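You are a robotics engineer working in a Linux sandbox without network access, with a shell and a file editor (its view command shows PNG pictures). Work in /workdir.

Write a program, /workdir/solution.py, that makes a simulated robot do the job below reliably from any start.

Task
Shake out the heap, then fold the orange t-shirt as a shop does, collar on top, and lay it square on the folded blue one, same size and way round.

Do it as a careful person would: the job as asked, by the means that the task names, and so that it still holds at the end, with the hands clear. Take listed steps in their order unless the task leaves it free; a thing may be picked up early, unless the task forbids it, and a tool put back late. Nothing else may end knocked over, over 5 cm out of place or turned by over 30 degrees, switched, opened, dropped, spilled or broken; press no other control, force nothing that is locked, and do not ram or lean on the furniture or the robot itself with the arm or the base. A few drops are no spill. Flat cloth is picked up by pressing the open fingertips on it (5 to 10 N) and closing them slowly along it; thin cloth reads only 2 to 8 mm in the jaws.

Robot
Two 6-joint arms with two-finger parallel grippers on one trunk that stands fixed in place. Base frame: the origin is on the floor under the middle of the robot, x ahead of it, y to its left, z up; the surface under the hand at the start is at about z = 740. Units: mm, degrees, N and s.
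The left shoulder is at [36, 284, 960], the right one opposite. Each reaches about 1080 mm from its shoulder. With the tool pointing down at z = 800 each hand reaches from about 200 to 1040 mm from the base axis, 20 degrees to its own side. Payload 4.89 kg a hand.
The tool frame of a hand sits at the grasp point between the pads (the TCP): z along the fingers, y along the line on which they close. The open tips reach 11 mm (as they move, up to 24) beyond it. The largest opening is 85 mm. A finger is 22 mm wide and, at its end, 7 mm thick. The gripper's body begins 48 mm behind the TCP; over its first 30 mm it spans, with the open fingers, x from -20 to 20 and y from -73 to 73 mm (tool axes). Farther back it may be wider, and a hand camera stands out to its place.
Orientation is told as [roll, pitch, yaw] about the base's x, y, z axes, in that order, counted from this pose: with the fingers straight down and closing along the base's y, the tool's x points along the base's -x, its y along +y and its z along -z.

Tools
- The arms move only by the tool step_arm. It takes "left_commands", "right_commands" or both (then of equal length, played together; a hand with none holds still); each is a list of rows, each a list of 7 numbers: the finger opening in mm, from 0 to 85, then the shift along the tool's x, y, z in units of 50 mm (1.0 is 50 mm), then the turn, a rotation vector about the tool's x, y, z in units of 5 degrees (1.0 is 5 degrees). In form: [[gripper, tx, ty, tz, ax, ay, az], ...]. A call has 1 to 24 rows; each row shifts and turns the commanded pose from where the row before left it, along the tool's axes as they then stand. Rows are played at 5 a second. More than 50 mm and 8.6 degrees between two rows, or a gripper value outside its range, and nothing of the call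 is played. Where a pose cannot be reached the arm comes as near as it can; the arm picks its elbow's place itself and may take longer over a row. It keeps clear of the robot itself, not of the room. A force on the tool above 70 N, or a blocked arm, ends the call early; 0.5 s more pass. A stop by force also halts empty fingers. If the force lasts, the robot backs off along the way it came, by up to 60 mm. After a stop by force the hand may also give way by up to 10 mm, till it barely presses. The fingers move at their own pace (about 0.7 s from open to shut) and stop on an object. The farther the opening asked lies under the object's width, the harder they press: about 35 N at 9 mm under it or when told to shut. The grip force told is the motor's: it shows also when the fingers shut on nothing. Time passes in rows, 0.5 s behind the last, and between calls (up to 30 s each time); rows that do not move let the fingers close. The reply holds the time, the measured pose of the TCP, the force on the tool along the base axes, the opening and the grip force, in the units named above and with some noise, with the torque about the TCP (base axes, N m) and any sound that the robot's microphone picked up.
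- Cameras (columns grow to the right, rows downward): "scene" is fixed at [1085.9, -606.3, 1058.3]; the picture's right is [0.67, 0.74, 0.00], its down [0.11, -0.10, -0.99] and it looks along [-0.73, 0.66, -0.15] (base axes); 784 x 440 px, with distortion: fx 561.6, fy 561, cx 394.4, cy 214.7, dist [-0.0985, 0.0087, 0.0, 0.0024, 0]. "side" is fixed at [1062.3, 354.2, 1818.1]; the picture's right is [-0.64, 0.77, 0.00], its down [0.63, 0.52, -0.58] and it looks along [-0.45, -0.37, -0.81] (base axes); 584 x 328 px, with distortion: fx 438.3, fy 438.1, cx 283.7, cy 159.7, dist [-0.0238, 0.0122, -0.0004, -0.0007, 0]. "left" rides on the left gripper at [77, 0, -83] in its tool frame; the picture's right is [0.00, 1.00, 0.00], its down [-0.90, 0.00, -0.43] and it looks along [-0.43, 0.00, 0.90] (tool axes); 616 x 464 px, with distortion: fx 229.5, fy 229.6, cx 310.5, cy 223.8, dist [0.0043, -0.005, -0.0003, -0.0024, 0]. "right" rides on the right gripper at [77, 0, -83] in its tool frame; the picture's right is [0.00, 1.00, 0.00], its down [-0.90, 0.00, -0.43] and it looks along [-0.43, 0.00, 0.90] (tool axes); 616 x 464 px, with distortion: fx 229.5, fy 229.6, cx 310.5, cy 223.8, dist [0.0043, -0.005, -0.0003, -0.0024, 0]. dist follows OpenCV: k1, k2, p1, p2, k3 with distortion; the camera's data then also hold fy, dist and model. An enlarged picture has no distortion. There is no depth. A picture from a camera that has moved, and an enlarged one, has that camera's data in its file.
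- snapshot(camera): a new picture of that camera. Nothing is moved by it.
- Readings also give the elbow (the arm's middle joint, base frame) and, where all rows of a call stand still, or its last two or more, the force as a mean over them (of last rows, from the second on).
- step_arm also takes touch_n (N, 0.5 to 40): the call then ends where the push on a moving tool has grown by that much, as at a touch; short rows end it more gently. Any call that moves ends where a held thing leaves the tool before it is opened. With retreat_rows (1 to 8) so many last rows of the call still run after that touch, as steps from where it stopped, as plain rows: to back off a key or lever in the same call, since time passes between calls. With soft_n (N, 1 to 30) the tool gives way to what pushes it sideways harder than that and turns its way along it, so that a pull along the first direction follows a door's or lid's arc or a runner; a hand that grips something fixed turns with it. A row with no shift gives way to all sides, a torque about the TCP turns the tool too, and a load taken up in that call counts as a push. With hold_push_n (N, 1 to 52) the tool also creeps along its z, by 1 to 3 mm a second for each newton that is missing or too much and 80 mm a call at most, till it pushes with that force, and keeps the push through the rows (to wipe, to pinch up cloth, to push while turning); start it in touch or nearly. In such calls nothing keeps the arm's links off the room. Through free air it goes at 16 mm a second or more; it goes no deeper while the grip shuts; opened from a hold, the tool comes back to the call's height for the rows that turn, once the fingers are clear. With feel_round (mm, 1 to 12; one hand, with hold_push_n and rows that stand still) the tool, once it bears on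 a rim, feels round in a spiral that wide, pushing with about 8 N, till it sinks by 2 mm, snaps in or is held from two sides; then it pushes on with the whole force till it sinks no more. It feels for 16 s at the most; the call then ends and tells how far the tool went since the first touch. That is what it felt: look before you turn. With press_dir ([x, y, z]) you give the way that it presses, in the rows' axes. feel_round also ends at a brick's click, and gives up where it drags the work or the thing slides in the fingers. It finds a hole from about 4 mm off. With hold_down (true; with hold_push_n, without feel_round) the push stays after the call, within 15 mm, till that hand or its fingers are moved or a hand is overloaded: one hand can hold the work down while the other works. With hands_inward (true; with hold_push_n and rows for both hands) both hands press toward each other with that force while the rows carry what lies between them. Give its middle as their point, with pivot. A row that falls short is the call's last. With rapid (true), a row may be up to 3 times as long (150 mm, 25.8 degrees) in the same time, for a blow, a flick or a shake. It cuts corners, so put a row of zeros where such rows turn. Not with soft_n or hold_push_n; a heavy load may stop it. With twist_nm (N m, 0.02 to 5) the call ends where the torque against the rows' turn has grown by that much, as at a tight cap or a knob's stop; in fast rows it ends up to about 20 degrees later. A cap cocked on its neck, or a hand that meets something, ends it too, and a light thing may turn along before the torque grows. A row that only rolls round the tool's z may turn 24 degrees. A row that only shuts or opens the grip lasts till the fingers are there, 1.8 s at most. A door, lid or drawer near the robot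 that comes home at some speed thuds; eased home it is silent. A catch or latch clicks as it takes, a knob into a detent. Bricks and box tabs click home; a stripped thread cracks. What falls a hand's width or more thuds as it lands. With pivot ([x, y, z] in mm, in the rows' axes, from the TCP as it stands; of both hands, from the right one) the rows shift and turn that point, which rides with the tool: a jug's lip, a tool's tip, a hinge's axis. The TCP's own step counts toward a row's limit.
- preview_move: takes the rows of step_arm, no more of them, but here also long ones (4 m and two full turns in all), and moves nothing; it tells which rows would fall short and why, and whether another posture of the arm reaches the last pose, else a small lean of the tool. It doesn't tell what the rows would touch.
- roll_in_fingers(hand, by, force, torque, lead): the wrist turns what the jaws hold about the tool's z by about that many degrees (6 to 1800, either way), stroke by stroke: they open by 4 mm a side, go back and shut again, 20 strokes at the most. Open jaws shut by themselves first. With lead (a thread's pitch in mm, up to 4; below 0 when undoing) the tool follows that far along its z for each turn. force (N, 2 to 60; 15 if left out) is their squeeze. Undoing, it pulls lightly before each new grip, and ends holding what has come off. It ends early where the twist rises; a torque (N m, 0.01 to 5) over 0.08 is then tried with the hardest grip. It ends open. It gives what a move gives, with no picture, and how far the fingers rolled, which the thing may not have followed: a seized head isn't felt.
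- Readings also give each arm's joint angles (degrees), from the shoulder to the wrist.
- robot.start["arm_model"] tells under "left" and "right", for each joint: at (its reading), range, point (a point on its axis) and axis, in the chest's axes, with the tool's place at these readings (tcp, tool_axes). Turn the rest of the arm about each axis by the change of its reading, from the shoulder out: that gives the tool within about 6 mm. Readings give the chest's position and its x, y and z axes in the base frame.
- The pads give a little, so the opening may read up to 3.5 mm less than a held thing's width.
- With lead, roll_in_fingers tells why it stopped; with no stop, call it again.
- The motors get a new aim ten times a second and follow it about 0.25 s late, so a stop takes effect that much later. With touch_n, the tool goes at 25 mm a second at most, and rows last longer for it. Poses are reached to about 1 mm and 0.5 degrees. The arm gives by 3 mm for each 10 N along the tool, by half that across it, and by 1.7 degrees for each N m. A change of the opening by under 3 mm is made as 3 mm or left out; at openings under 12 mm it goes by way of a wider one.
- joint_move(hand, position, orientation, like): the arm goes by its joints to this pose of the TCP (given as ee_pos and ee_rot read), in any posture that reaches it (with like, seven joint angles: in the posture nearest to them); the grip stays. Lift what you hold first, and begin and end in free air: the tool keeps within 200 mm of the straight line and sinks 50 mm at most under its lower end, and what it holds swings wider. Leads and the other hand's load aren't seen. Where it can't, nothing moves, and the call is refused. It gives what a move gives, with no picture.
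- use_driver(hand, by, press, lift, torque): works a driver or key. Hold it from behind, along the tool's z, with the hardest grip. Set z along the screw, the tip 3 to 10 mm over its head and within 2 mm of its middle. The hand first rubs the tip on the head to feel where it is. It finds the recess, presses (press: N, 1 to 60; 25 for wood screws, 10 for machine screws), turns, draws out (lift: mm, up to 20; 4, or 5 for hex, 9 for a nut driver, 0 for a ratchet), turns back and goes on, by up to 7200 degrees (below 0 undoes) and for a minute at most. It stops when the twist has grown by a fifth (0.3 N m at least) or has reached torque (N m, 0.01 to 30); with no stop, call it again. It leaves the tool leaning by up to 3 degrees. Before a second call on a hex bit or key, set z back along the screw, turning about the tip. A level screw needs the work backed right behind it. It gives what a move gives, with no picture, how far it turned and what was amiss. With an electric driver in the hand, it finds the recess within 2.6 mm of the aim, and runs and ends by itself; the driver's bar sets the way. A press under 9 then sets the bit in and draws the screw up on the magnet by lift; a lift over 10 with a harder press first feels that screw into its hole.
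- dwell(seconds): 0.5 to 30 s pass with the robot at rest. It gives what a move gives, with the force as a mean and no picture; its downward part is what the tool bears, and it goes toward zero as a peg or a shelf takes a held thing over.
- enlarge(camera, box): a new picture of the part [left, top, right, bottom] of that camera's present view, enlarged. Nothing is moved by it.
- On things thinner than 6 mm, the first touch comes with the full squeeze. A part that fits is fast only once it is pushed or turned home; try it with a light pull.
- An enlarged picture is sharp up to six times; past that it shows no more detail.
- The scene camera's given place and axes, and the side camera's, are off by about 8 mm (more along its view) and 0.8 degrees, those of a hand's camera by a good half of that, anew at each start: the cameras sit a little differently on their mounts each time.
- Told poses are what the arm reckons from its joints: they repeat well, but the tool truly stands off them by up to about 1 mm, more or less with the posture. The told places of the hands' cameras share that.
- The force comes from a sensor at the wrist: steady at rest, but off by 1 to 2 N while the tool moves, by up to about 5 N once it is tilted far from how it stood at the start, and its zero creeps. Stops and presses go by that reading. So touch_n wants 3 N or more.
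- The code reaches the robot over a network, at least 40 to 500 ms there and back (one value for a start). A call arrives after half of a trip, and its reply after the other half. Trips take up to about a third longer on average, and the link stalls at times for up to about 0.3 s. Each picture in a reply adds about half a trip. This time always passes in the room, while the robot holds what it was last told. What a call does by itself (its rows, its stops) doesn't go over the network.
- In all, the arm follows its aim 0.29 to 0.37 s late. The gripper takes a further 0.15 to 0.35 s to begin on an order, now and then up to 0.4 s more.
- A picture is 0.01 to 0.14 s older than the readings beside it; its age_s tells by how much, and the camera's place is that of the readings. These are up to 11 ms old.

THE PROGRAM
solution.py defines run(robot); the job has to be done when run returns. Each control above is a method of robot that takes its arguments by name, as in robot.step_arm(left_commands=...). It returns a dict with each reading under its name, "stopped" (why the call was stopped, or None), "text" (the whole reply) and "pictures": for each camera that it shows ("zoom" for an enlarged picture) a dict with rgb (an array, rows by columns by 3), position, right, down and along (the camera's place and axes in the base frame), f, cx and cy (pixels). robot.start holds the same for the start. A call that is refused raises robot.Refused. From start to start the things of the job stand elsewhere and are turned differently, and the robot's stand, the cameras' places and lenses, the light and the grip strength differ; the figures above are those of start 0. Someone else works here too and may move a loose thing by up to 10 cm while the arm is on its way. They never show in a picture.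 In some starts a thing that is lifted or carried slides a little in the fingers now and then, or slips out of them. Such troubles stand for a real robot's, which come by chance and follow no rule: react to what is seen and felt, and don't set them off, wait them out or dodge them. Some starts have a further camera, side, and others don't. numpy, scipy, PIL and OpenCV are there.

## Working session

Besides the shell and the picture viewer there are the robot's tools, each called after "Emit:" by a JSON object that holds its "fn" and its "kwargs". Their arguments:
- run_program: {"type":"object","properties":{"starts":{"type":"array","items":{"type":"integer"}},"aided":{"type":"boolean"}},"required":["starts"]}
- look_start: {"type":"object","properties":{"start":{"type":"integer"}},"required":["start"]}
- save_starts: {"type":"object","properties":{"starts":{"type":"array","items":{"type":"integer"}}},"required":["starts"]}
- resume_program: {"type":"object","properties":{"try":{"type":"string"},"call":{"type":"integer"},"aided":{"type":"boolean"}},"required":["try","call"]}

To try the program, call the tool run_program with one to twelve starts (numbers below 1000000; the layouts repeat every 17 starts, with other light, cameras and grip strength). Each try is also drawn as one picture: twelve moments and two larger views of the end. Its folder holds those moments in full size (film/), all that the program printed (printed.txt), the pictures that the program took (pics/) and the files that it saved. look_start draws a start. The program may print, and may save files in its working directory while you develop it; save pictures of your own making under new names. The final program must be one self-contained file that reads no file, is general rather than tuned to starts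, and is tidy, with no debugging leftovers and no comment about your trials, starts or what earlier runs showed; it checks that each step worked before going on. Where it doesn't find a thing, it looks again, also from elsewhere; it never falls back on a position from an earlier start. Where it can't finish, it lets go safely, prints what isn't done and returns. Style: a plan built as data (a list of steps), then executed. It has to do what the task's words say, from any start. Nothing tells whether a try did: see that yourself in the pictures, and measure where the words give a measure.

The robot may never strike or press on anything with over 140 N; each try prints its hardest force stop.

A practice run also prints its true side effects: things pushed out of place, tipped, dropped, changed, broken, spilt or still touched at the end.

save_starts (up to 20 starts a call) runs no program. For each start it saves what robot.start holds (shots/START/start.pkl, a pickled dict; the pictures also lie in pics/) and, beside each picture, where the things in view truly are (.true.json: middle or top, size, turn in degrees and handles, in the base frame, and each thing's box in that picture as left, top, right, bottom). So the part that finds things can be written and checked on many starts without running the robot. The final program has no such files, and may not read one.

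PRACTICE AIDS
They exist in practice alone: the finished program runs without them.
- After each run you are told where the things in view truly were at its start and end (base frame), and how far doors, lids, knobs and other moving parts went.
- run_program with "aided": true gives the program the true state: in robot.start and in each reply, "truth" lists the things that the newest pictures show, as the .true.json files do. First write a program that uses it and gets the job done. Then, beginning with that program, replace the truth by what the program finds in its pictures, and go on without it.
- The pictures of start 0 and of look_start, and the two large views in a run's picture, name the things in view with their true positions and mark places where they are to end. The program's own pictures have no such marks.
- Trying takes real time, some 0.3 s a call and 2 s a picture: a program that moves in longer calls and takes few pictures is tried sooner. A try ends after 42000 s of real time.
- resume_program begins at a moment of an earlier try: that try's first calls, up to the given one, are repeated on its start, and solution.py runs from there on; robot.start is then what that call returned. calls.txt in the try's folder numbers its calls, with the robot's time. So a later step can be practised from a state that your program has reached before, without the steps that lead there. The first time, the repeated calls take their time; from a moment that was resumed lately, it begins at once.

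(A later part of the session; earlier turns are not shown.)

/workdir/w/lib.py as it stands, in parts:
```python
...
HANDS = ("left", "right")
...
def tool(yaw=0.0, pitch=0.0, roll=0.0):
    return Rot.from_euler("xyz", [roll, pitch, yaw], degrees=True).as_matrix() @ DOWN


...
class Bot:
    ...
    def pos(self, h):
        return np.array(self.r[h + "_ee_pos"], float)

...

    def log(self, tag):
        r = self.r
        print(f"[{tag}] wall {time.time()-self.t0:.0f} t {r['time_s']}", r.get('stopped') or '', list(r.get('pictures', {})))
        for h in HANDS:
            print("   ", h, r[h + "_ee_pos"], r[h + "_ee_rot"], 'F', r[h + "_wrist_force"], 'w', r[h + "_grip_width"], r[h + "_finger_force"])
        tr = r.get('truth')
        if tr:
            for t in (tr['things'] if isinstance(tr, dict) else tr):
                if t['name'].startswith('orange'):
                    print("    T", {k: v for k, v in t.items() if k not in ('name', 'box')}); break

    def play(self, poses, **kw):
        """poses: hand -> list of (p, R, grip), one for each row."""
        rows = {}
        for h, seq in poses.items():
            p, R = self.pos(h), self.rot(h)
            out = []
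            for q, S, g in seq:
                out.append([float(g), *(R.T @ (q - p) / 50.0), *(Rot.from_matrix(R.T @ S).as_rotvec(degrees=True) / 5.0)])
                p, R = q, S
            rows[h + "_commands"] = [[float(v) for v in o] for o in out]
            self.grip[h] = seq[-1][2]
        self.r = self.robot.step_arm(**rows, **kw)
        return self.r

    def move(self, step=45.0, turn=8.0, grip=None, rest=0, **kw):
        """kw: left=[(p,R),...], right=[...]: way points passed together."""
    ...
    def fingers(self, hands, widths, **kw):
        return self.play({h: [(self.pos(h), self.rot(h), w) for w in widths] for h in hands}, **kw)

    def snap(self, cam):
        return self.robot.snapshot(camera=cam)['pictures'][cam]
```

```bash
cd /workdir; grep wallclock runs/*/printed.txt; grep -v " T \|left \[" runs/004*/printed.txt | cut -c1-200
```

```text
runs/004_start10/printed.txt:wallclock 1798674102.2734241
runs/004_start10/printed.txt:wallclock 1798674123.8192704
runs/004_start11/printed.txt:wallclock 1798674100.7720175
runs/004_start11/printed.txt:wallclock 1798674123.8997078
runs/004_start13/printed.txt:wallclock 1798674101.0270305
runs/004_start13/printed.txt:wallclock 1798674120.3522005
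runs/004_start14/printed.txt:wallclock 1798674146.2658114
runs/004_start14/printed.txt:wallclock 1798674167.0977972
runs/004_start15/printed.txt:wallclock 1798674102.03976
runs/004_start15/printed.txt:wallclock 1798674122.6259758
runs/004_start2/printed.txt:wallclock 1798674146.3941069
runs/004_start2/printed.txt:wallclock 1798674168.9617872
runs/004_start3/printed.txt:wallclock 1798674098.4009879
runs/004_start3/printed.txt:wallclock 1798674120.250569
runs/004_start4/printed.txt:wallclock 1798674086.701111
runs/004_start4/printed.txt:wallclock 1798674174.26329
runs/004_start10/printed.txt:wallclock 1798674102.2734241
runs/004_start10/printed.txt:[start] wall 0 t 0.0  ['scene', 'right', 'left', 'side']
runs/004_start10/printed.txt:    right [611.3, -219.7, 1084.2] [0.0, 0.0, 0.0] F [0.0, 0.0, 0.0] w 85.3 0.0
runs/004_start10/printed.txt:[above] wall 5 t 2.3  []
runs/004_start10/printed.txt:    right [495.6, -328.0, 829.8] [0.1, 0.0, 0.0] F [0.2, -0.2, 0.2] w 85.3 0.1
runs/004_start10/printed.txt:[view] wall 11 t 4.5  []
runs/004_start10/printed.txt:    right [566.5, -77.6, 1000.0] [-0.1, 8.1, 0.0] F [0.2, 0.0, -0.2] w 85.3 0.1
runs/004_start10/printed.txt:2.19 times; it has an f, cx and cy of its own
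runs/004_start10/printed.txt:[view] wall 19 t 8.0  []
runs/004_start10/printed.txt:    right [555.4, -68.7, 1000.8] [0.0, 7.8, 90.0] F [0.1, -0.3, 0.1] w 85.3 0.0
runs/004_start10/printed.txt:2.19 times; it has an f, cx and cy of its own
runs/004_start10/printed.txt:wallclock 1798674123.8192704
runs/004_start11/printed.txt:wallclock 1798674100.7720175
runs/004_start11/printed.txt:[start] wall 0 t 0.0  ['scene', 'right', 'left', 'side']
runs/004_start11/printed.txt:    right [551.1, -516.3, 1031.3] [0.0, 0.0, 0.0] F [0.0, 0.0, 0.0] w 85.2 0.0
runs/004_start11/printed.txt:[above] wall 5 t 2.2  []
runs/004_start11/printed.txt:    right [542.8, -456.5, 830.0] [0.0, 0.0, 0.0] F [0.3, 0.3, 0.4] w 85.2 0.0
runs/004_start11/printed.txt:[view] wall 11 t 4.6  []
runs/004_start11/printed.txt:    right [612.4, -207.5, 1000.1] [0.1, 8.0, 0.0] F [-0.2, -0.3, 0.3] w 85.2 0.0
runs/004_start11/printed.txt:2.19 times; it has an f, cx and cy of its own
runs/004_start11/printed.txt:[view] wall 21 t 8.0  []
runs/004_start11/printed.txt:    right [603.1, -197.0, 1000.3] [-0.2, 8.1, 89.9] F [0.7, -0.3, -0.1] w 85.2 0.0
runs/004_start11/printed.txt:2.19 times; it has an f, cx and cy of its own
runs/004_start11/printed.txt:wallclock 1798674123.8997078
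runs/004_start13/printed.txt:wallclock 1798674101.0270305
runs/004_start13/printed.txt:[start] wall 0 t 0.0  ['scene', 'right', 'left', 'side']
runs/004_start13/printed.txt:    right [618.3, -421.7, 1026.8] [0.0, 0.0, 0.0] F [0.0, 0.0, 0.0] w 85.3 0.1
runs/004_start13/printed.txt:[above] wall 4 t 2.1  []
runs/004_start13/printed.txt:    right [618.9, -431.2, 829.6] [0.0, 0.0, 0.0] F [0.1, -0.7, 0.4] w 85.3 0.1
runs/004_start13/printed.txt:[view] wall 9 t 4.2  []
runs/004_start13/printed.txt:    right [688.4, -180.6, 1000.0] [-0.1, 8.0, -0.1] F [-0.6, -0.8, -0.3] w 85.3 0.1
runs/004_start13/printed.txt:2.19 times; it has an f, cx and cy of its own
runs/004_start13/printed.txt:[view] wall 18 t 7.5  []
runs/004_start13/printed.txt:    right [679.0, -171.5, 1000.3] [0.0, 8.1, 90.1] F [-0.2, -0.3, 0.7] w 85.3 0.1
runs/004_start13/printed.txt:2.19 times; it has an f, cx and cy of its own
runs/004_start13/printed.txt:wallclock 1798674120.3522005
runs/004_start14/printed.txt:wallclock 1798674146.2658114
runs/004_start14/printed.txt:[start] wall 0 t 0.0  ['scene', 'right', 'left', 'side']
runs/004_start14/printed.txt:    right [519.6, -210.5, 1036.1] [-0.1, 0.1, -0.1] F [0.0, 0.0, 0.0] w 85.2 0.0
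runs/004_start14/printed.txt:[above] wall 6 t 1.9  []
runs/004_start14/printed.txt:    right [509.8, -336.4, 829.9] [0.1, 0.1, -0.1] F [-0.3, -0.4, 0.3] w 85.2 0.0
runs/004_start14/printed.txt:[view] wall 12 t 4.1  []
runs/004_start14/printed.txt:    right [579.0, -86.1, 1000.1] [-0.3, 7.7, -0.2] F [0.1, -0.5, -0.2] w 85.2 0.0
runs/004_start14/printed.txt:2.19 times; it has an f, cx and cy of its own
runs/004_start14/printed.txt:[view] wall 20 t 7.3  []
runs/004_start14/printed.txt:    right [571.0, -78.2, 999.9] [0.1, 7.6, 90.2] F [-0.2, -0.2, 0.1] w 85.2 0.1
runs/004_start14/printed.txt:2.19 times; it has an f, cx and cy of its own
runs/004_start14/printed.txt:wallclock 1798674167.0977972
runs/004_start15/printed.txt:wallclock 1798674102.03976
runs/004_start15/printed.txt:[start] wall 0 t 0.0  ['scene', 'right', 'left', 'side']
runs/004_start15/printed.txt:    right [413.9, -524.1, 1056.4] [-0.1, -0.1, 0.1] F [0.0, 0.0, 0.0] w 85.2 0.0
runs/004_start15/printed.txt:[above] wall 5 t 2.8  []
runs/004_start15/printed.txt:    right [627.5, -603.1, 829.5] [-0.1, 0.0, 0.1] F [0.0, 0.0, -0.1] w 85.2 0.1
runs/004_start15/printed.txt:[view] wall 10 t 4.9  []
runs/004_start15/printed.txt:    right [698.7, -353.8, 1000.2] [-0.2, 8.1, 0.0] F [0.0, 0.0, 0.2] w 85.2 0.1
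runs/004_start15/printed.txt:2.19 times; it has an f, cx and cy of its own
runs/004_start15/printed.txt:[view] wall 19 t 8.1  []
runs/004_start15/printed.txt:    right [687.5, -343.2, 1000.6] [-0.2, 7.5, 89.9] F [-0.4, 0.7, -0.4] w 85.2 0.1
runs/004_start15/printed.txt:2.19 times; it has an f, cx and cy of its own
runs/004_start15/printed.txt:wallclock 1798674122.6259758
runs/004_start2/printed.txt:wallclock 1798674146.3941069
runs/004_start2/printed.txt:[start] wall 0 t 0.0  ['scene', 'right', 'left', 'side']
runs/004_start2/printed.txt:    right [505.9, -241.5, 1107.8] [0.0, 0.0, 0.0] F [0.0, 0.0, 0.0] w 85.1 0.0
runs/004_start2/printed.txt:[above] wall 5 t 2.2  []
runs/004_start2/printed.txt:    right [561.3, -371.4, 830.0] [0.1, 0.1, 0.0] F [-0.3, 0.1, 0.3] w 85.1 0.1
runs/004_start2/printed.txt:[view] wall 11 t 4.6  []
runs/004_start2/printed.txt:    right [630.3, -121.3, 999.5] [-0.1, 7.9, -0.1] F [-0.2, 0.1, 0.4] w 85.1 0.0
runs/004_start2/printed.txt:2.19 times; it has an f, cx and cy of its own
runs/004_start2/printed.txt:[view] wall 20 t 8.4  []
runs/004_start2/printed.txt:    right [622.0, -112.6, 1000.4] [0.1, 7.7, 90.0] F [-0.6, 0.3, 0.1] w 85.1 0.1
runs/004_start2/printed.txt:2.19 times; it has an f, cx and cy of its own
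runs/004_start2/printed.txt:wallclock 1798674168.9617872
runs/004_start3/printed.txt:wallclock 1798674098.4009879
runs/004_start3/printed.txt:[start] wall 0 t 0.0  ['scene', 'right', 'left', 'side']
runs/004_start3/printed.txt:    right [522.0, -203.6, 1083.5] [0.0, 0.0, 0.0] F [0.0, 0.0, 0.0] w 85.3 0.1
runs/004_start3/printed.txt:[above] wall 5 t 2.3  []
runs/004_start3/printed.txt:    right [566.1, -299.8, 830.0] [0.0, 0.1, 0.0] F [0.1, 0.2, 0.7] w 85.3 0.1
runs/004_start3/printed.txt:[view] wall 9 t 4.6  []
runs/004_start3/printed.txt:    right [635.7, -50.1, 1000.1] [-0.3, 8.0, -0.2] F [0.3, 0.5, -0.3] w 85.3 0.1
runs/004_start3/printed.txt:2.19 times; it has an f, cx and cy of its own
runs/004_start3/printed.txt:[view] wall 20 t 8.4  []
runs/004_start3/printed.txt:    right [625.8, -40.1, 1000.0] [0.1, 7.8, 90.3] F [0.0, 0.4, 0.7] w 85.3 0.1
runs/004_start3/printed.txt:2.19 times; it has an f, cx and cy of its own
runs/004_start3/printed.txt:wallclock 1798674120.250569
runs/004_start4/printed.txt:wallclock 1798674086.701111
runs/004_start4/printed.txt:[start] wall 0 t 0.0  ['scene', 'right', 'left', 'side']
runs/004_start4/printed.txt:    right [530.0, -182.4, 1110.5] [0.0, 0.0, 0.0] F [0.0, 0.0, 0.0] w 85.3 0.1
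runs/004_start4/printed.txt:[above] wall 7 t 2.5  []
runs/004_start4/printed.txt:    right [716.0, -313.7, 829.3] [0.1, 0.2, 0.0] F [-0.3, 0.2, -0.2] w 85.3 0.1
runs/004_start4/printed.txt:[touch 85] wall 17 t 6.6 stopped in row 8 (right hand): the force on the tool changed by as much as was asked; the commanded pose now lies on the row's line, as far along a
runs/004_start4/printed.txt:    right [716.1, -313.5, 750.9] [0.0, -0.1, 0.0] F [-0.7, -0.4, 1.6] w 85.3 0.2
runs/004_start4/printed.txt:[716.1, -313.4, 751.0] [-0.5, -0.4, 0.7]
runs/004_start4/printed.txt:[touch 60] wall 27 t 11.2 stopped in row 6 (right hand): the force on the tool changed by as much as was asked; the commanded pose now lies on the row's line, as far along 
runs/004_start4/printed.txt:    right [716.2, -314.5, 759.0] [0.0, 0.4, 0.0] F [0.0, 0.1, 1.0] w 60.5 0.2
runs/004_start4/printed.txt:[716.1, -314.5, 759.1] [0.0, -0.5, 0.0]
runs/004_start4/printed.txt:[touch 40] wall 38 t 15.6 stopped in row 5 (right hand): the force on the tool changed by as much as was asked; the commanded pose now lies on the row's line, as far along 
runs/004_start4/printed.txt:    right [716.4, -313.7, 762.5] [0.0, 0.3, 0.0] F [-0.3, 0.2, 1.5] w 40.5 0.0
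runs/004_start4/printed.txt:[716.4, -313.7, 762.5] [-0.2, 0.4, 0.8]
runs/004_start4/printed.txt:[touch 20] wall 49 t 19.9 stopped in row 5 (right hand): the force on the tool changed by as much as was asked; the commanded pose now lies on the row's line, as far along 
runs/004_start4/printed.txt:    right [716.1, -313.9, 764.2] [-0.1, -0.1, 0.0] F [-0.5, 0.0, 1.1] w 20.4 0.1
runs/004_start4/printed.txt:[716.1, -313.9, 764.2] [0.3, -0.1, 0.1]
runs/004_start4/printed.txt:[touch 0] wall 64 t 24.3 stopped in row 5 (right hand): the force on the tool changed by as much as was asked; the commanded pose now lies on the row's line, as far along a
runs/004_start4/printed.txt:    right [716.1, -313.9, 763.9] [-0.1, 0.0, 0.0] F [-0.3, -0.1, 0.6] w 0.0 18.4
runs/004_start4/printed.txt:[716.1, -314.0, 763.9] [-0.4, 0.0, -0.1]
runs/004_start4/printed.txt:[view] wall 78 t 29.2  []
runs/004_start4/printed.txt:    right [785.8, -63.6, 1001.6] [0.2, 7.9, 0.0] F [0.1, -1.3, 0.1] w 85.3 0.1
runs/004_start4/printed.txt:2.19 times; it has an f, cx and cy of its own
runs/004_start4/printed.txt:[view] wall 86 t 32.5  []
runs/004_start4/printed.txt:    right [776.3, -54.2, 1000.3] [-0.1, 7.8, 90.1] F [0.4, -0.6, 0.0] w 85.3 0.1
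runs/004_start4/printed.txt:2.19 times; it has an f, cx and cy of its own
runs/004_start4/printed.txt:wallclock 1798674174.26329
```

```bash
cd /workdir; python3 -c "
import cv2,glob,numpy as np
f=sorted(glob.glob('runs/004_start4/pics/*zoom.png'))+sorted(glob.glob('runs/004_start15/pics/*zoom.png'))
i=[cv2.imread(x)[:460,:616] for x in f]
cv2.imwrite('w/o.jpg',np.vstack([np.hstack(i[:2]),np.hstack(i[2:])]))"
```

```text
(no output)
```

View /workdir/w/o.jpg

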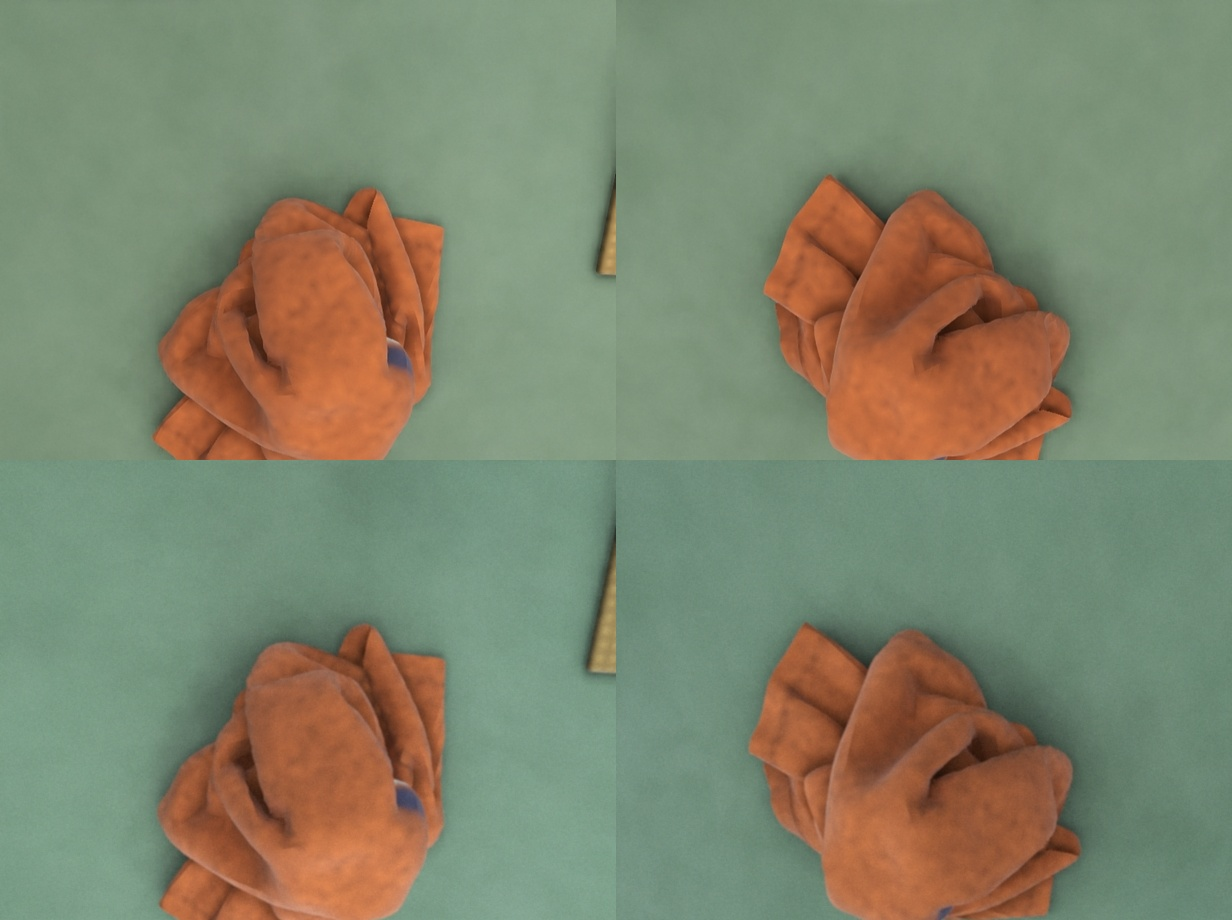

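```bash
cd /workdir; python3 - <<'E'
s=open('w/lib.py').read()
a=s.index("    def log(self, tag):"); b=s.index("    def play(")
s=s[:a]+'''    def log(self, tag):
        r = self.r
        out = f"[{tag}] wall {time.time()-self.t0:.0f} t {r['time_s']} {(r.get('stopped') or '')[:90]}\\n"
        for h in HANDS:
            out += f"    {h[0]} {r[h + '_ee_pos']} {r[h + '_ee_rot']} F {r[h + '_wrist_force']} w {r[h + '_grip_width']} {r[h + '_finger_force']}\\n"
        t = self.truth()
        if t:
            out += f"    T {np.array(t['own_corners']).astype(int).tolist()} neck {np.array(t['neck']).astype(int).tolist()} open {t['lies_open']} top {t['top_z']}\\n"
        open('log.txt', 'a').write(out)

    def note(self, *a):
        open('log.txt', 'a').write(' '.join(str(x) for x in a) + '\\n')

    def truth(self, name='orange'):
        for t in self.r.get('truth') or []:
            if t['name'].startswith(name):
                return t

'''+s[b:]
s+='''

def tip(w):
    return 24.0 - 57.0 * (1 - np.sqrt(1 - ((w / 2 - 6) / 57.0) ** 2))


def P(*a):
    return np.array(a, float)
'''
open('w/lib.py','w').write(s)
E
cat > w/e3.py <<'E'

import pickle
TZ = 740.
def pinch(b, spots, w=45, press=1.5):
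    b.move(**{h: (P(*p[:2], 880), tool(y)) for h, (p, y) in spots.items()}, grip=w)
    b.move(**{h: [(P(*p[:2], 790), tool(y)), (P(*p[:2], 772), tool(y)), (P(*p[:2], TZ + tip(w) - press), tool(y))] for h, (p, y) in spots.items()}); b.log('down')
    b.play({h: [(P(*p[:2], TZ + tip(v) - press + 0.2 * i), tool(y), v) for i, v in enumerate([w * .75, w * .5, w * .25, 0, 0])] for h, (p, y) in spots.items()}); b.log('shut')

def top(b, h, x, y):
    b.move(**{h: (P(x, y, 1290), tool(0, 10))})
    p = b.snap(h); b.log('top')
    b.robot.enlarge(camera=h, box=[130, 0, 490, 270])
    b.snap('side'); b.snap('scene')

def run(robot):
    b = Bot(robot)
    b.log('start')
    T = b.truth(); c = np.array(T['centre']); oc = np.array(T['own_corners'])
    key = {(692, 298): 'drag', (624, 243): 'fling', (534, 173): 'top', (595, 181): 'one', (549, 111): 'cross', (517, 217): 'hem'}[tuple(np.round(b.pos('left')[:2]).astype(int))]
    b.note(key)
    cy = {'drag': -170, 'fling': -170, 'top': -220, 'one': -170, 'cross': -320, 'hem': -170}[key]
    x0 = {'drag': 470, 'fling': 370, 'top': 330, 'one': 300, 'cross': 320, 'hem': 300}[key]
    if key in ('drag', 'fling', 'cross', 'hem'):
        l, r = oc[3], oc[2]
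        a = np.degrees(np.arctan2(*(r - l)[1::-1]))
        yl, yr = (a, a + 180) if key != 'cross' else (a + 90, a + 90)
        pinch(b, {'left': (l, yl), 'right': (r, yr)}, w={'drag': 45, 'fling': 30, 'cross': 45, 'hem': 60}[key])
        Rl, Rr = (tool(-90), tool(90)) if key != 'cross' else (tool(0), tool(0))
        X = x0 + 230
        def pair(x, z, half): return (P(x, cy + half, z), Rl), (P(x, cy - half, z), Rr)
        def go(*w, **kw):
            b.move(left=[pair(*q)[0] for q in w], right=[pair(*q)[1] for q in w], **kw)
        go((X, 1230, 190)); b.log('up')
        b.snap('scene'); b.snap('side'); b.snap('left')
        go((X, 1230, 340), touch_n=3, step=10); b.log('stretch')
        half = (b.pos('left')[1] - b.pos('right')[1]) / 2 - 4
        b.snap('scene'); b.snap('side'); b.snap('left')
        go((X, 1130, half), (X, 1130, half), (X, 1250, half), (X, 1250, half), (X, 1130, half), (X, 1130, half), (X, 1250, half), step=140, rapid=True); b.log('shake')
        b.snap('scene'); b.snap('side'); b.snap('left')
        if key == 'fling':
            go((x0, 1200, half)); 
            go((x0 + 290, 1200, half), (x0 + 290, 1130, half), (x0 + 200, 1020, half), (x0 + 100, 920, half), (x0 + 30, 830, half), (x0, 775, half), step=149, rapid=True); b.log('fling')
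        elif key == 'hem':
            go((x0 + 30, 1250, half), (x0 + 30, 1180, half), (x0 + 400, 850, half), (x0 + 480, 775, half)); b.log('lay')
        else:
            go((x0 + 370, 1190, half), (x0 + 80, 850, half), (x0, 775, half)); b.log('lay')
        b.fingers(HANDS, [45]); b.log('open')
        b.move(left=[(b.pos('left') + P(0, 30, 100), None), (P(450, 330, 1100), tool(-45))], right=[(b.pos('right') + P(0, -30, 100), None), (P(x0 + 150, cy, 1100), tool(45))])
        top(b, 'right', x0 + 250, cy)
    else:
        if key == 'top':
            b.move(left=(P(450, 330, 1100), tool(0)), right=(P(c[0] + 15, c[1] + 15, 900), tool(0)), grip={'left': 85, 'right': 50})
            b.move(right=(P(c[0] + 15, c[1] + 15, 835), tool(0)))
            b.fingers(['right'], [0]); b.log('shut')
        else:
            b.move(left=(P(450, 330, 1100), tool(0)))
            pinch(b, {'right': (oc[2], 90)})
        X = 450; Z = 1420
        b.move(right=(P(X, cy - 50, Z), tool(0)), left=(P(X, 250, 1050), tool(-90, -50))); b.log('up')
        b.snap('scene'); b.snap('side'); b.snap('left')
        b.move(right=[(P(X, cy - 50, z), tool(0)) for z in (Z - 130, Z - 130, Z, Z, Z - 130, Z - 130, Z)], step=140, rapid=True); b.log('shake')
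        b.snap('scene'); b.snap('side'); b.snap('left')
        H = 350 if key == 'top' else 600
        b.move(right=[(P(x0 + H * .7, cy - 50, 740 + H), tool(0)), (P(x0 + 60, cy - 50, 830), tool(0)), (P(x0, cy - 50, 775), tool(0))]); b.log('lay')
        b.fingers(['right'], [45]); b.log('open')
        top(b, 'right', x0 + 250, cy)
E
cat w/lib.py w/e3.py > solution.py
```

```text
(no output)
```

Emit:
{"fn": "run_program", "kwargs": {"starts": [4,3,2,10,11,14], "aided": true}}

```text
start 4: the program ran to its end; ended at 29 s after 23 calls; force stops 0; side effects: none; picture: runs/005_start4/film.png
truly, at the start (base frame, mm): orange t-shirt middle [776.0, -64.0, 772.0], its own corners (two of the hem, then the upper outer ends) [[698.0, -78.0, 741.0], [769.0, -62.0, 741.0], [836.0, -157.0, 741.0], [713.0, 6.0, 741.0]], the middle of its top edge [862.0, -77.0, 745.0], 20% lying open; folded blue t-shirt middle [581.0, 248.0, 779.0], turned -91.0 degrees; folded white t-shirt middle [591.0, 250.0, 758.0], turned -94.0 degrees; wicker mat middle [586.0, 252.0, 744.0], turned -92.0 degrees; coffee mill crank middle [1070.0, 496.0, 1023.0], turned to -0.0 degrees (shut 0.0, open 360.0)
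truly, at the end (base frame, mm): orange t-shirt middle [715.0, -50.0, 759.0], its own corners (two of the hem, then the upper outer ends) [[674.0, 74.0, 742.0], [691.0, -157.0, 741.0], [706.0, -257.0, 748.0], [750.0, 122.0, 748.0]], the middle of its top edge [777.0, -49.0, 742.0], 32% lying open
truly, parts that move: coffee mill crank turns from 0 (shut) to 360 (open) degrees: -0 at the start, -0 to -0 on the way, -0 at the end

start 3: the program ran to its end; ended at 40 s after 24 calls; force stops 0; side effects: none; picture: runs/005_start3/film.png
truly, at the start (base frame, mm): orange t-shirt middle [626.0, -50.0, 772.0], its own corners (two of the hem, then the upper outer ends) [[547.0, -45.0, 741.0], [620.0, -46.0, 741.0], [663.0, -154.0, 741.0], [581.0, 33.0, 741.0]], the middle of its top edge [707.0, -83.0, 745.0], 20% lying open; folded blue t-shirt middle [474.0, 240.0, 779.0], turned -91.0 degrees; folded white t-shirt middle [484.0, 242.0, 758.0], turned -94.0 degrees; wicker mat middle [479.0, 244.0, 744.0], turned -92.0 degrees; coffee mill crank middle [970.0, 496.0, 1023.0], turned to -0.0 degrees (shut 0.0, open 360.0)
truly, at the end (base frame, mm): orange t-shirt middle [423.0, -148.0, 747.0], its own corners (two of the hem, then the upper outer ends) [[604.0, 10.0, 748.0], [603.0, -302.0, 743.0], [362.0, -379.0, 751.0], [381.0, 49.0, 741.0]], the middle of its top edge [447.0, -160.0, 746.0], 64% lying open; folded blue t-shirt middle [474.0, 240.0, 779.0], turned -91.0 degrees; folded white t-shirt middle [484.0, 242.0, 758.0], turned -94.0 degrees; wicker mat middle [479.0, 244.0, 744.0], turned -92.0 degrees
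truly, parts that move: coffee mill crank turns from 0 (shut) to 360 (open) degrees: -0 at the start, -0 to -0 on the way, -0 at the end

start 2: the program ran to its end; ended at 31 s after 18 calls; force stops 0; side effects: none; picture: runs/005_start2/film.png
truly, at the start (base frame, mm): orange t-shirt middle [621.0, -122.0, 772.0], its own corners (two of the hem, then the upper outer ends) [[542.0, -116.0, 741.0], [615.0, -118.0, 741.0], [656.0, -227.0, 741.0], [578.0, -38.0, 741.0]], the middle of its top edge [701.0, -156.0, 745.0], 21% lying open; folded blue t-shirt middle [429.0, 191.0, 779.0], turned -85.0 degrees; folded white t-shirt middle [441.0, 198.0, 758.0], turned -87.0 degrees; wicker mat middle [434.0, 196.0, 744.0], turned -86.0 degrees
truly, at the end (base frame, mm): orange t-shirt middle [416.0, -255.0, 762.0], its own corners (two of the hem, then the upper outer ends) [[441.0, -283.0, 742.0], [455.0, -342.0, 742.0], [557.0, -222.0, 742.0], [410.0, -243.0, 741.0]], the middle of its top edge [506.0, -277.0, 745.0], 25% lying open; folded blue t-shirt middle [429.0, 191.0, 779.0], turned -85.0 degrees; folded white t-shirt middle [441.0, 198.0, 758.0], turned -87.0 degrees; wicker mat middle [434.0, 196.0, 744.0], turned -86.0 degrees

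start 10: the program ran to its end; ended at 25 s after 19 calls; force stops 0; side effects: none; picture: runs/005_start10/film.png
truly, at the start (base frame, mm): orange t-shirt middle [556.0, -78.0, 772.0], its own corners (two of the hem, then the upper outer ends) [[477.0, -65.0, 741.0], [550.0, -73.0, 741.0], [583.0, -185.0, 741.0], [518.0, 9.0, 741.0]], the middle of its top edge [633.0, -117.0, 745.0], 21% lying open; folded blue t-shirt middle [395.0, 245.0, 779.0], turned -89.0 degrees; folded white t-shirt middle [405.0, 249.0, 758.0], turned -91.0 degrees; wicker mat middle [400.0, 250.0, 744.0], turned -90.0 degrees; coffee mill crank middle [870.0, 496.0, 1023.0], turned to -0.0 degrees (shut 0.0, open 360.0)
truly, at the end (base frame, mm): orange t-shirt middle [687.0, -222.0, 776.0], its own corners (two of the hem, then the upper outer ends) [[636.0, -180.0, 742.0], [625.0, -270.0, 741.0], [614.0, -198.0, 780.0], [744.0, -231.0, 741.0]], the middle of its top edge [646.0, -148.0, 744.0], 15% lying open; folded blue t-shirt middle [395.0, 245.0, 779.0], turned -89.0 degrees; folded white t-shirt middle [405.0, 249.0, 758.0], turned -91.0 degrees; wicker mat middle [400.0, 250.0, 744.0], turned -90.0 degrees
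truly, parts that move: coffee mill crank turns from 0 (shut) to 360 (open) degrees: -0 at the start, -0 to -0 on the way, -0 at the end

start 11: the program ran to its end; ended at 31 s after 23 calls; force stops 0; side effects: none; picture: runs/005_start11/film.png
truly, at the start (base frame, mm): orange t-shirt middle [603.0, -207.0, 772.0], its own corners (two of the hem, then the upper outer ends) [[523.0, -207.0, 741.0], [596.0, -203.0, 741.0], [647.0, -308.0, 741.0], [552.0, -127.0, 741.0]], the middle of its top edge [685.0, -233.0, 745.0], 21% lying open; folded blue t-shirt middle [415.0, 95.0, 779.0], turned -90.0 degrees; folded white t-shirt middle [425.0, 97.0, 758.0], turned -93.0 degrees; wicker mat middle [420.0, 99.0, 744.0], turned -91.0 degrees; coffee mill crank middle [920.0, 346.0, 1023.0], turned to -0.0 degrees (shut 0.0, open 360.0)
truly, at the end (base frame, mm): orange t-shirt middle [582.0, -432.0, 759.0], its own corners (two of the hem, then the upper outer ends) [[532.0, -304.0, 742.0], [538.0, -566.0, 742.0], [605.0, -617.0, 750.0], [619.0, -256.0, 755.0]], the middle of its top edge [631.0, -481.0, 743.0], 29% lying open
truly, parts that move: coffee mill crank turns from 0 (shut) to 360 (open) degrees: -0 at the start, -0 to -0 on the way, -0 at the end

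start 14: the program ran to its end; ended at 35 s after 23 calls; force stops 0; side effects: none; picture: runs/005_start14/film.png
truly, at the start (base frame, mm): orange t-shirt middle [570.0, -87.0, 772.0], its own corners (two of the hem, then the upper outer ends) [[493.0, -69.0, 741.0], [565.0, -82.0, 741.0], [591.0, -195.0, 741.0], [539.0, 2.0, 741.0]], the middle of its top edge [645.0, -132.0, 745.0], 20% lying open; folded blue t-shirt middle [395.0, 245.0, 779.0], turned -89.0 degrees; folded white t-shirt middle [405.0, 249.0, 758.0], turned -91.0 degrees; wicker mat middle [400.0, 250.0, 744.0], turned -90.0 degrees
truly, at the end (base frame, mm): orange t-shirt middle [711.0, -159.0, 747.0], its own corners (two of the hem, then the upper outer ends) [[524.0, -2.0, 742.0], [532.0, -315.0, 745.0], [776.0, -386.0, 750.0], [792.0, 32.0, 758.0]], the middle of its top edge [687.0, -161.0, 742.0], 64% lying open; folded blue t-shirt middle [395.0, 245.0, 779.0], turned -89.0 degrees; folded white t-shirt middle [405.0, 249.0, 758.0], turned -91.0 degrees; wicker mat middle [400.0, 250.0, 744.0], turned -90.0 degrees
```

```bash
cd /workdir; ls runs/005_start3 runs/005_start3/pics | tr '\n' ' '; cat runs/005_start3/log.txt runs/005_start4/log.txt| cut -c1-170; cat > w/sheet.py <<'E'
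import cv2,sys,glob,numpy as np,os
# usage: sheet.py out cols width files...
out,cols,W=sys.argv[1],int(sys.argv[2]),int(sys.argv[3]); fs=sys.argv[4:]
H=int(W*.75); ims=[]
for f in fs:
    im=cv2.imread(f); s=min(W/im.shape[1],H/im.shape[0]); im=cv2.resize(im,None,fx=s,fy=s,interpolation=cv2.INTER_AREA)
    im=np.pad(im[:H,:W],((0,max(0,H-im.shape[0])),(0,max(0,W-im.shape[1])),(0,0)))
    cv2.putText(im,f.replace('runs/','').replace('pics/','').replace('start','s')[:-4],(3,14),0,.45,(0,255,255),1); ims.append(im)
while len(ims)%cols: ims.append(np.zeros_like(ims[0]))
cv2.imwrite(out,np.vstack([np.hstack(ims[i:i+cols]) for i in range(0,len(ims),cols)]),[1,88])
E
python3 w/sheet.py w/o.jpg 3 500 runs/005_start{3,14,4,2,10,11}/pics/*zoom.png; python3 w/sheet.py w/o2.jpg 3 450 $(ls runs/005_start3/pics/*.png | grep -v 000_ | head -9)
```

```text
runs/005_start3: calls.txt film film.png log.txt pics printed.txt solution.py  runs/005_start3/pics: 000_left.json 000_left.png 000_right.json 000_right.png 000_scene.json 000_scene.png 000_side.json 000_side.png 007_scene.json 007_scene.png 008_side.json 008_side.png 009_left.json 009_left.png 011_scene.json 011_scene.png 012_side.json 012_side.png 013_left.json 013_left.png 015_scene.json 015_scene.png 016_side.json 016_side.png 017_left.json 017_left.png 025_right.json 025_right.png 026_zoom.json 026_zoom.png 027_side.json 027_side.png 028_scene.json 028_scene.png [start] wall 0 t 0.0 
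    l [624.0, 242.7, 1070.0] [0.0, 0.1, 0.0] F [0.0, 0.0, 0.0] w 85.3 0.2
    r [522.0, -203.6, 1083.5] [0.0, 0.0, 0.0] F [0.0, 0.0, 0.0] w 85.3 0.1
    T [[547, -45, 741], [620, -46, 741], [663, -154, 741], [581, 33, 741]] neck [707, -83, 745] open 0.2 top 851.0
fling
[down] wall 34 t 5.7 
    l [581.8, 32.5, 767.2] [-0.2, -0.4, -66.4] F [-1.8, 0.6, 13.9] w 31.0 1.6
    r [664.5, -153.2, 766.3] [-0.6, 0.3, 113.7] F [0.3, 1.4, 9.8] w 30.2 1.1
    T [[547, -45, 741], [620, -46, 741], [663, -154, 742], [581, 32, 741]] neck [707, -83, 745] open 0.21 top 851.0
[shut] wall 288 t 13.3 
    l [580.4, 31.4, 767.7] [0.2, -0.7, -66.5] F [-5.5, -1.7, 25.0] w 7.6 6.9
    r [665.3, -153.2, 766.8] [-0.3, 0.1, 113.8] F [4.0, 1.5, 16.6] w 5.8 6.1
    T [[547, -45, 741], [620, -46, 741], [666, -153, 747], [581, 35, 740]] neck [707, -83, 745] open 0.2 top 849.0
[up] wall 374 t 16.6 
    l [603.3, 15.7, 1218.3] [-0.5, 0.6, -89.8] F [-0.1, -0.8, -0.5] w 3.2 42.5
    r [604.0, -361.1, 1222.3] [0.9, 0.1, 90.2] F [0.4, 0.0, 0.0] w 2.9 42.8
    T [[570, 13, 923], [603, -286, 904], [604, -361, 1203], [600, 30, 1175]] neck [605, -158, 1069] open 0.16 top 1208.0
[stretch] wall 451 t 20.4 stopped in row 5 (left hand): the force on the tool changed by as much as was asked; the c
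    l [602.2, 46.5, 1221.7] [-0.4, 0.5, -89.8] F [0.1, -2.1, 0.3] w 3.2 43.3
    r [602.8, -389.9, 1224.2] [0.9, 0.0, 90.3] F [0.0, 2.8, 0.6] w 2.9 42.6
    T [[584, -2, 931], [584, -290, 936], [603, -390, 1205], [598, 60, 1179]] neck [605, -153, 1100] open 0.14 top 1213.0
[shake] wall 538 t 24.2 
    l [600.1, 43.7, 1249.1] [0.3, 0.2, -90.1] F [0.4, -1.8, -0.8] w 3.2 43.3
    r [599.9, -383.8, 1249.5] [-0.5, -0.1, 89.7] F [0.1, 1.9, -0.3] w 2.9 42.8
    T [[581, 3, 956], [582, -290, 956], [600, -384, 1230], [597, 58, 1206]] neck [599, -150, 1121] open 0.14 top 1238.0
[fling] wall 648 t 30.3 
    l [372.0, 43.8, 776.6] [0.0, -0.2, -89.9] F [0.0, -1.9, 1.6] w 3.2 42.6
    r [369.7, -386.0, 775.9] [0.2, 0.1, 90.0] F [0.5, 1.7, 0.9] w 2.9 42.7
    T [[607, 11, 748], [601, -300, 744], [370, -386, 756], [380, 56, 741]] neck [446, -154, 746] open 0.58 top 777.0
[open] wall 670 t 32.1 
    l [371.4, 44.0, 775.5] [-0.1, -0.2, -89.8] F [0.1, -0.6, 0.2] w 45.7 0.0
    r [370.2, -386.2, 776.0] [0.2, 0.0, 90.2] F [-0.5, 0.5, 0.5] w 45.7 0.0
    T [[604, 10, 748], [603, -302, 743], [362, -379, 751], [384, 49, 741]] neck [447, -160, 746] open 0.64 top 775.0
[top] wall 692 t 37.9 
    l [450.0, 329.0, 1101.1] [0.3, 0.1, -45.3] F [-0.3, -0.5, 0.1] w 45.7 0.2
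    r [618.9, -169.8, 1290.5] [-0.2, 9.7, -0.1] F [0.2, 0.1, -0.3] w 45.7 0.1
    T [[604, 10, 748], [603, -302, 743], [362, -379, 751], [381, 49, 741]] neck [447, -160, 746] open 0.64 top 775.0
[start] wall 0 t 0.0 
    l [691.8, 297.7, 1022.5] [0.0, 0.0, 0.0] F [0.0, 0.0, 0.0] w 85.3 0.1
    r [530.0, -182.4, 1110.5] [0.0, 0.0, 0.0] F [0.0, 0.0, 0.0] w 85.3 0.1
    T [[698, -78, 741], [769, -62, 741], [836, -157, 741], [713, 6, 741]] neck [862, -77, 745] open 0.2 top 851.0
drag
[down] wall 55 t 6.5 
    l [713.7, 5.6, 765.2] [-0.3, -0.5, -52.9] F [-1.5, 0.0, 10.8] w 45.6 2.5
    r [835.8, -156.1, 763.4] [-0.6, 0.1, 127.2] F [0.8, 0.1, 7.2] w 45.9 1.3
    T [[698, -78, 741], [769, -62, 741], [837, -157, 741], [713, 6, 741]] neck [862, -77, 745] open 0.2 top 851.0
[shut] wall 277 t 13.9 
    l [712.9, 4.3, 767.7] [-0.1, -0.5, -53.1] F [-3.3, -3.7, 18.9] w 6.1 10.5
    r [837.0, -156.8, 766.5] [0.1, 0.2, 126.8] F [1.4, 1.2, 11.5] w 5.1 17.3
    T [[697, -77, 741], [769, -62, 741], [838, -158, 750], [713, 5, 748]] neck [863, -78, 745] open 0.18 top 849.0
[up] wall 360 t 17.4 
    l [699.5, 16.1, 1218.4] [0.0, 0.5, -89.6] F [0.1, -0.4, -0.3] w 4.4 25.9
    r [703.7, -360.0, 1225.1] [0.7, 0.3, 90.0] F [0.1, -0.3, -1.0] w 4.4 16.1
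    T [[686, -10, 924], [699, -305, 947], [703, -361, 1208], [700, 17, 1199]] neck [721, -164, 1082] open 0.16 top 1218.0
[stretch] wall 423 t 20.1 stopped in row 4 (right hand): the force on the tool changed by as much as was asked; the 
    l [700.7, 43.4, 1222.4] [0.0, 0.7, -89.8] F [0.3, -3.1, -0.4] w 4.4 25.9
    r [703.2, -388.2, 1226.7] [0.7, 0.1, 90.1] F [-0.2, 2.0, -0.2] w 4.4 15.9
    T [[690, -13, 936], [694, -303, 949], [703, -389, 1210], [701, 44, 1203]] neck [704, -159, 1106] open 0.13 top 1225.0
[shake] wall 496 t 22.6 
    l [700.1, 42.7, 1236.8] [0.0, 0.0, -90.2] F [-0.1, -2.0, -0.3] w 4.4 26.0
    r [699.8, -382.2, 1248.9] [-0.2, 0.1, 89.8] F [-0.5, 1.7, -1.4] w 4.4 16.5
    T [[689, -15, 949], [695, -309, 968], [700, -383, 1232], [700, 43, 1218]] neck [701, -159, 1120] open 0.13 top 1246.0
[lay] wall 545 t 24.0 
    l [702.8, 43.1, 1235.5] [0.2, -0.1, -90.0] F [-0.4, -1.9, -0.1] w 4.4 26.2
    r [734.5, -381.3, 1235.5] [-0.3, 0.2, 89.8] F [-0.7, 1.8, -0.1] w 4.4 16.5
    T [[697, -7, 947], [743, -299, 957], [735, -382, 1219], [703, 43, 1216]] neck [719, -154, 1114] open 0.13 top 1233.0
[open] wall 568 t 25.5 
    l [703.4, 43.1, 1234.9] [0.1, -0.1, -90.0] F [-0.1, -0.3, -0.4] w 44.5 0.0
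    r [735.3, -381.9, 1234.7] [-0.2, 0.2, 89.8] F [0.1, 0.0, 0.0] w 44.5 0.0
    T [[674, 74, 742], [691, -157, 741], [706, -257, 748], [750, 122, 748]] neck [777, -49, 742] open 0.32 top 803.0
[top] wall 578 t 28.4 
    l [702.7, 45.2, 1237.9] [0.2, -0.2, -90.0] F [0.3, -0.1, -0.3] w 44.5 0.1
    r [727.3, -288.2, 1278.4] [2.1, 4.4, 47.7] F [0.4, -0.9, 0.0] w 44.5 0.0
    T [[674, 74, 742], [691, -157, 741], [706, -257, 748], [750, 122, 748]] neck [777, -49, 742] open 0.32 top 803.0
```

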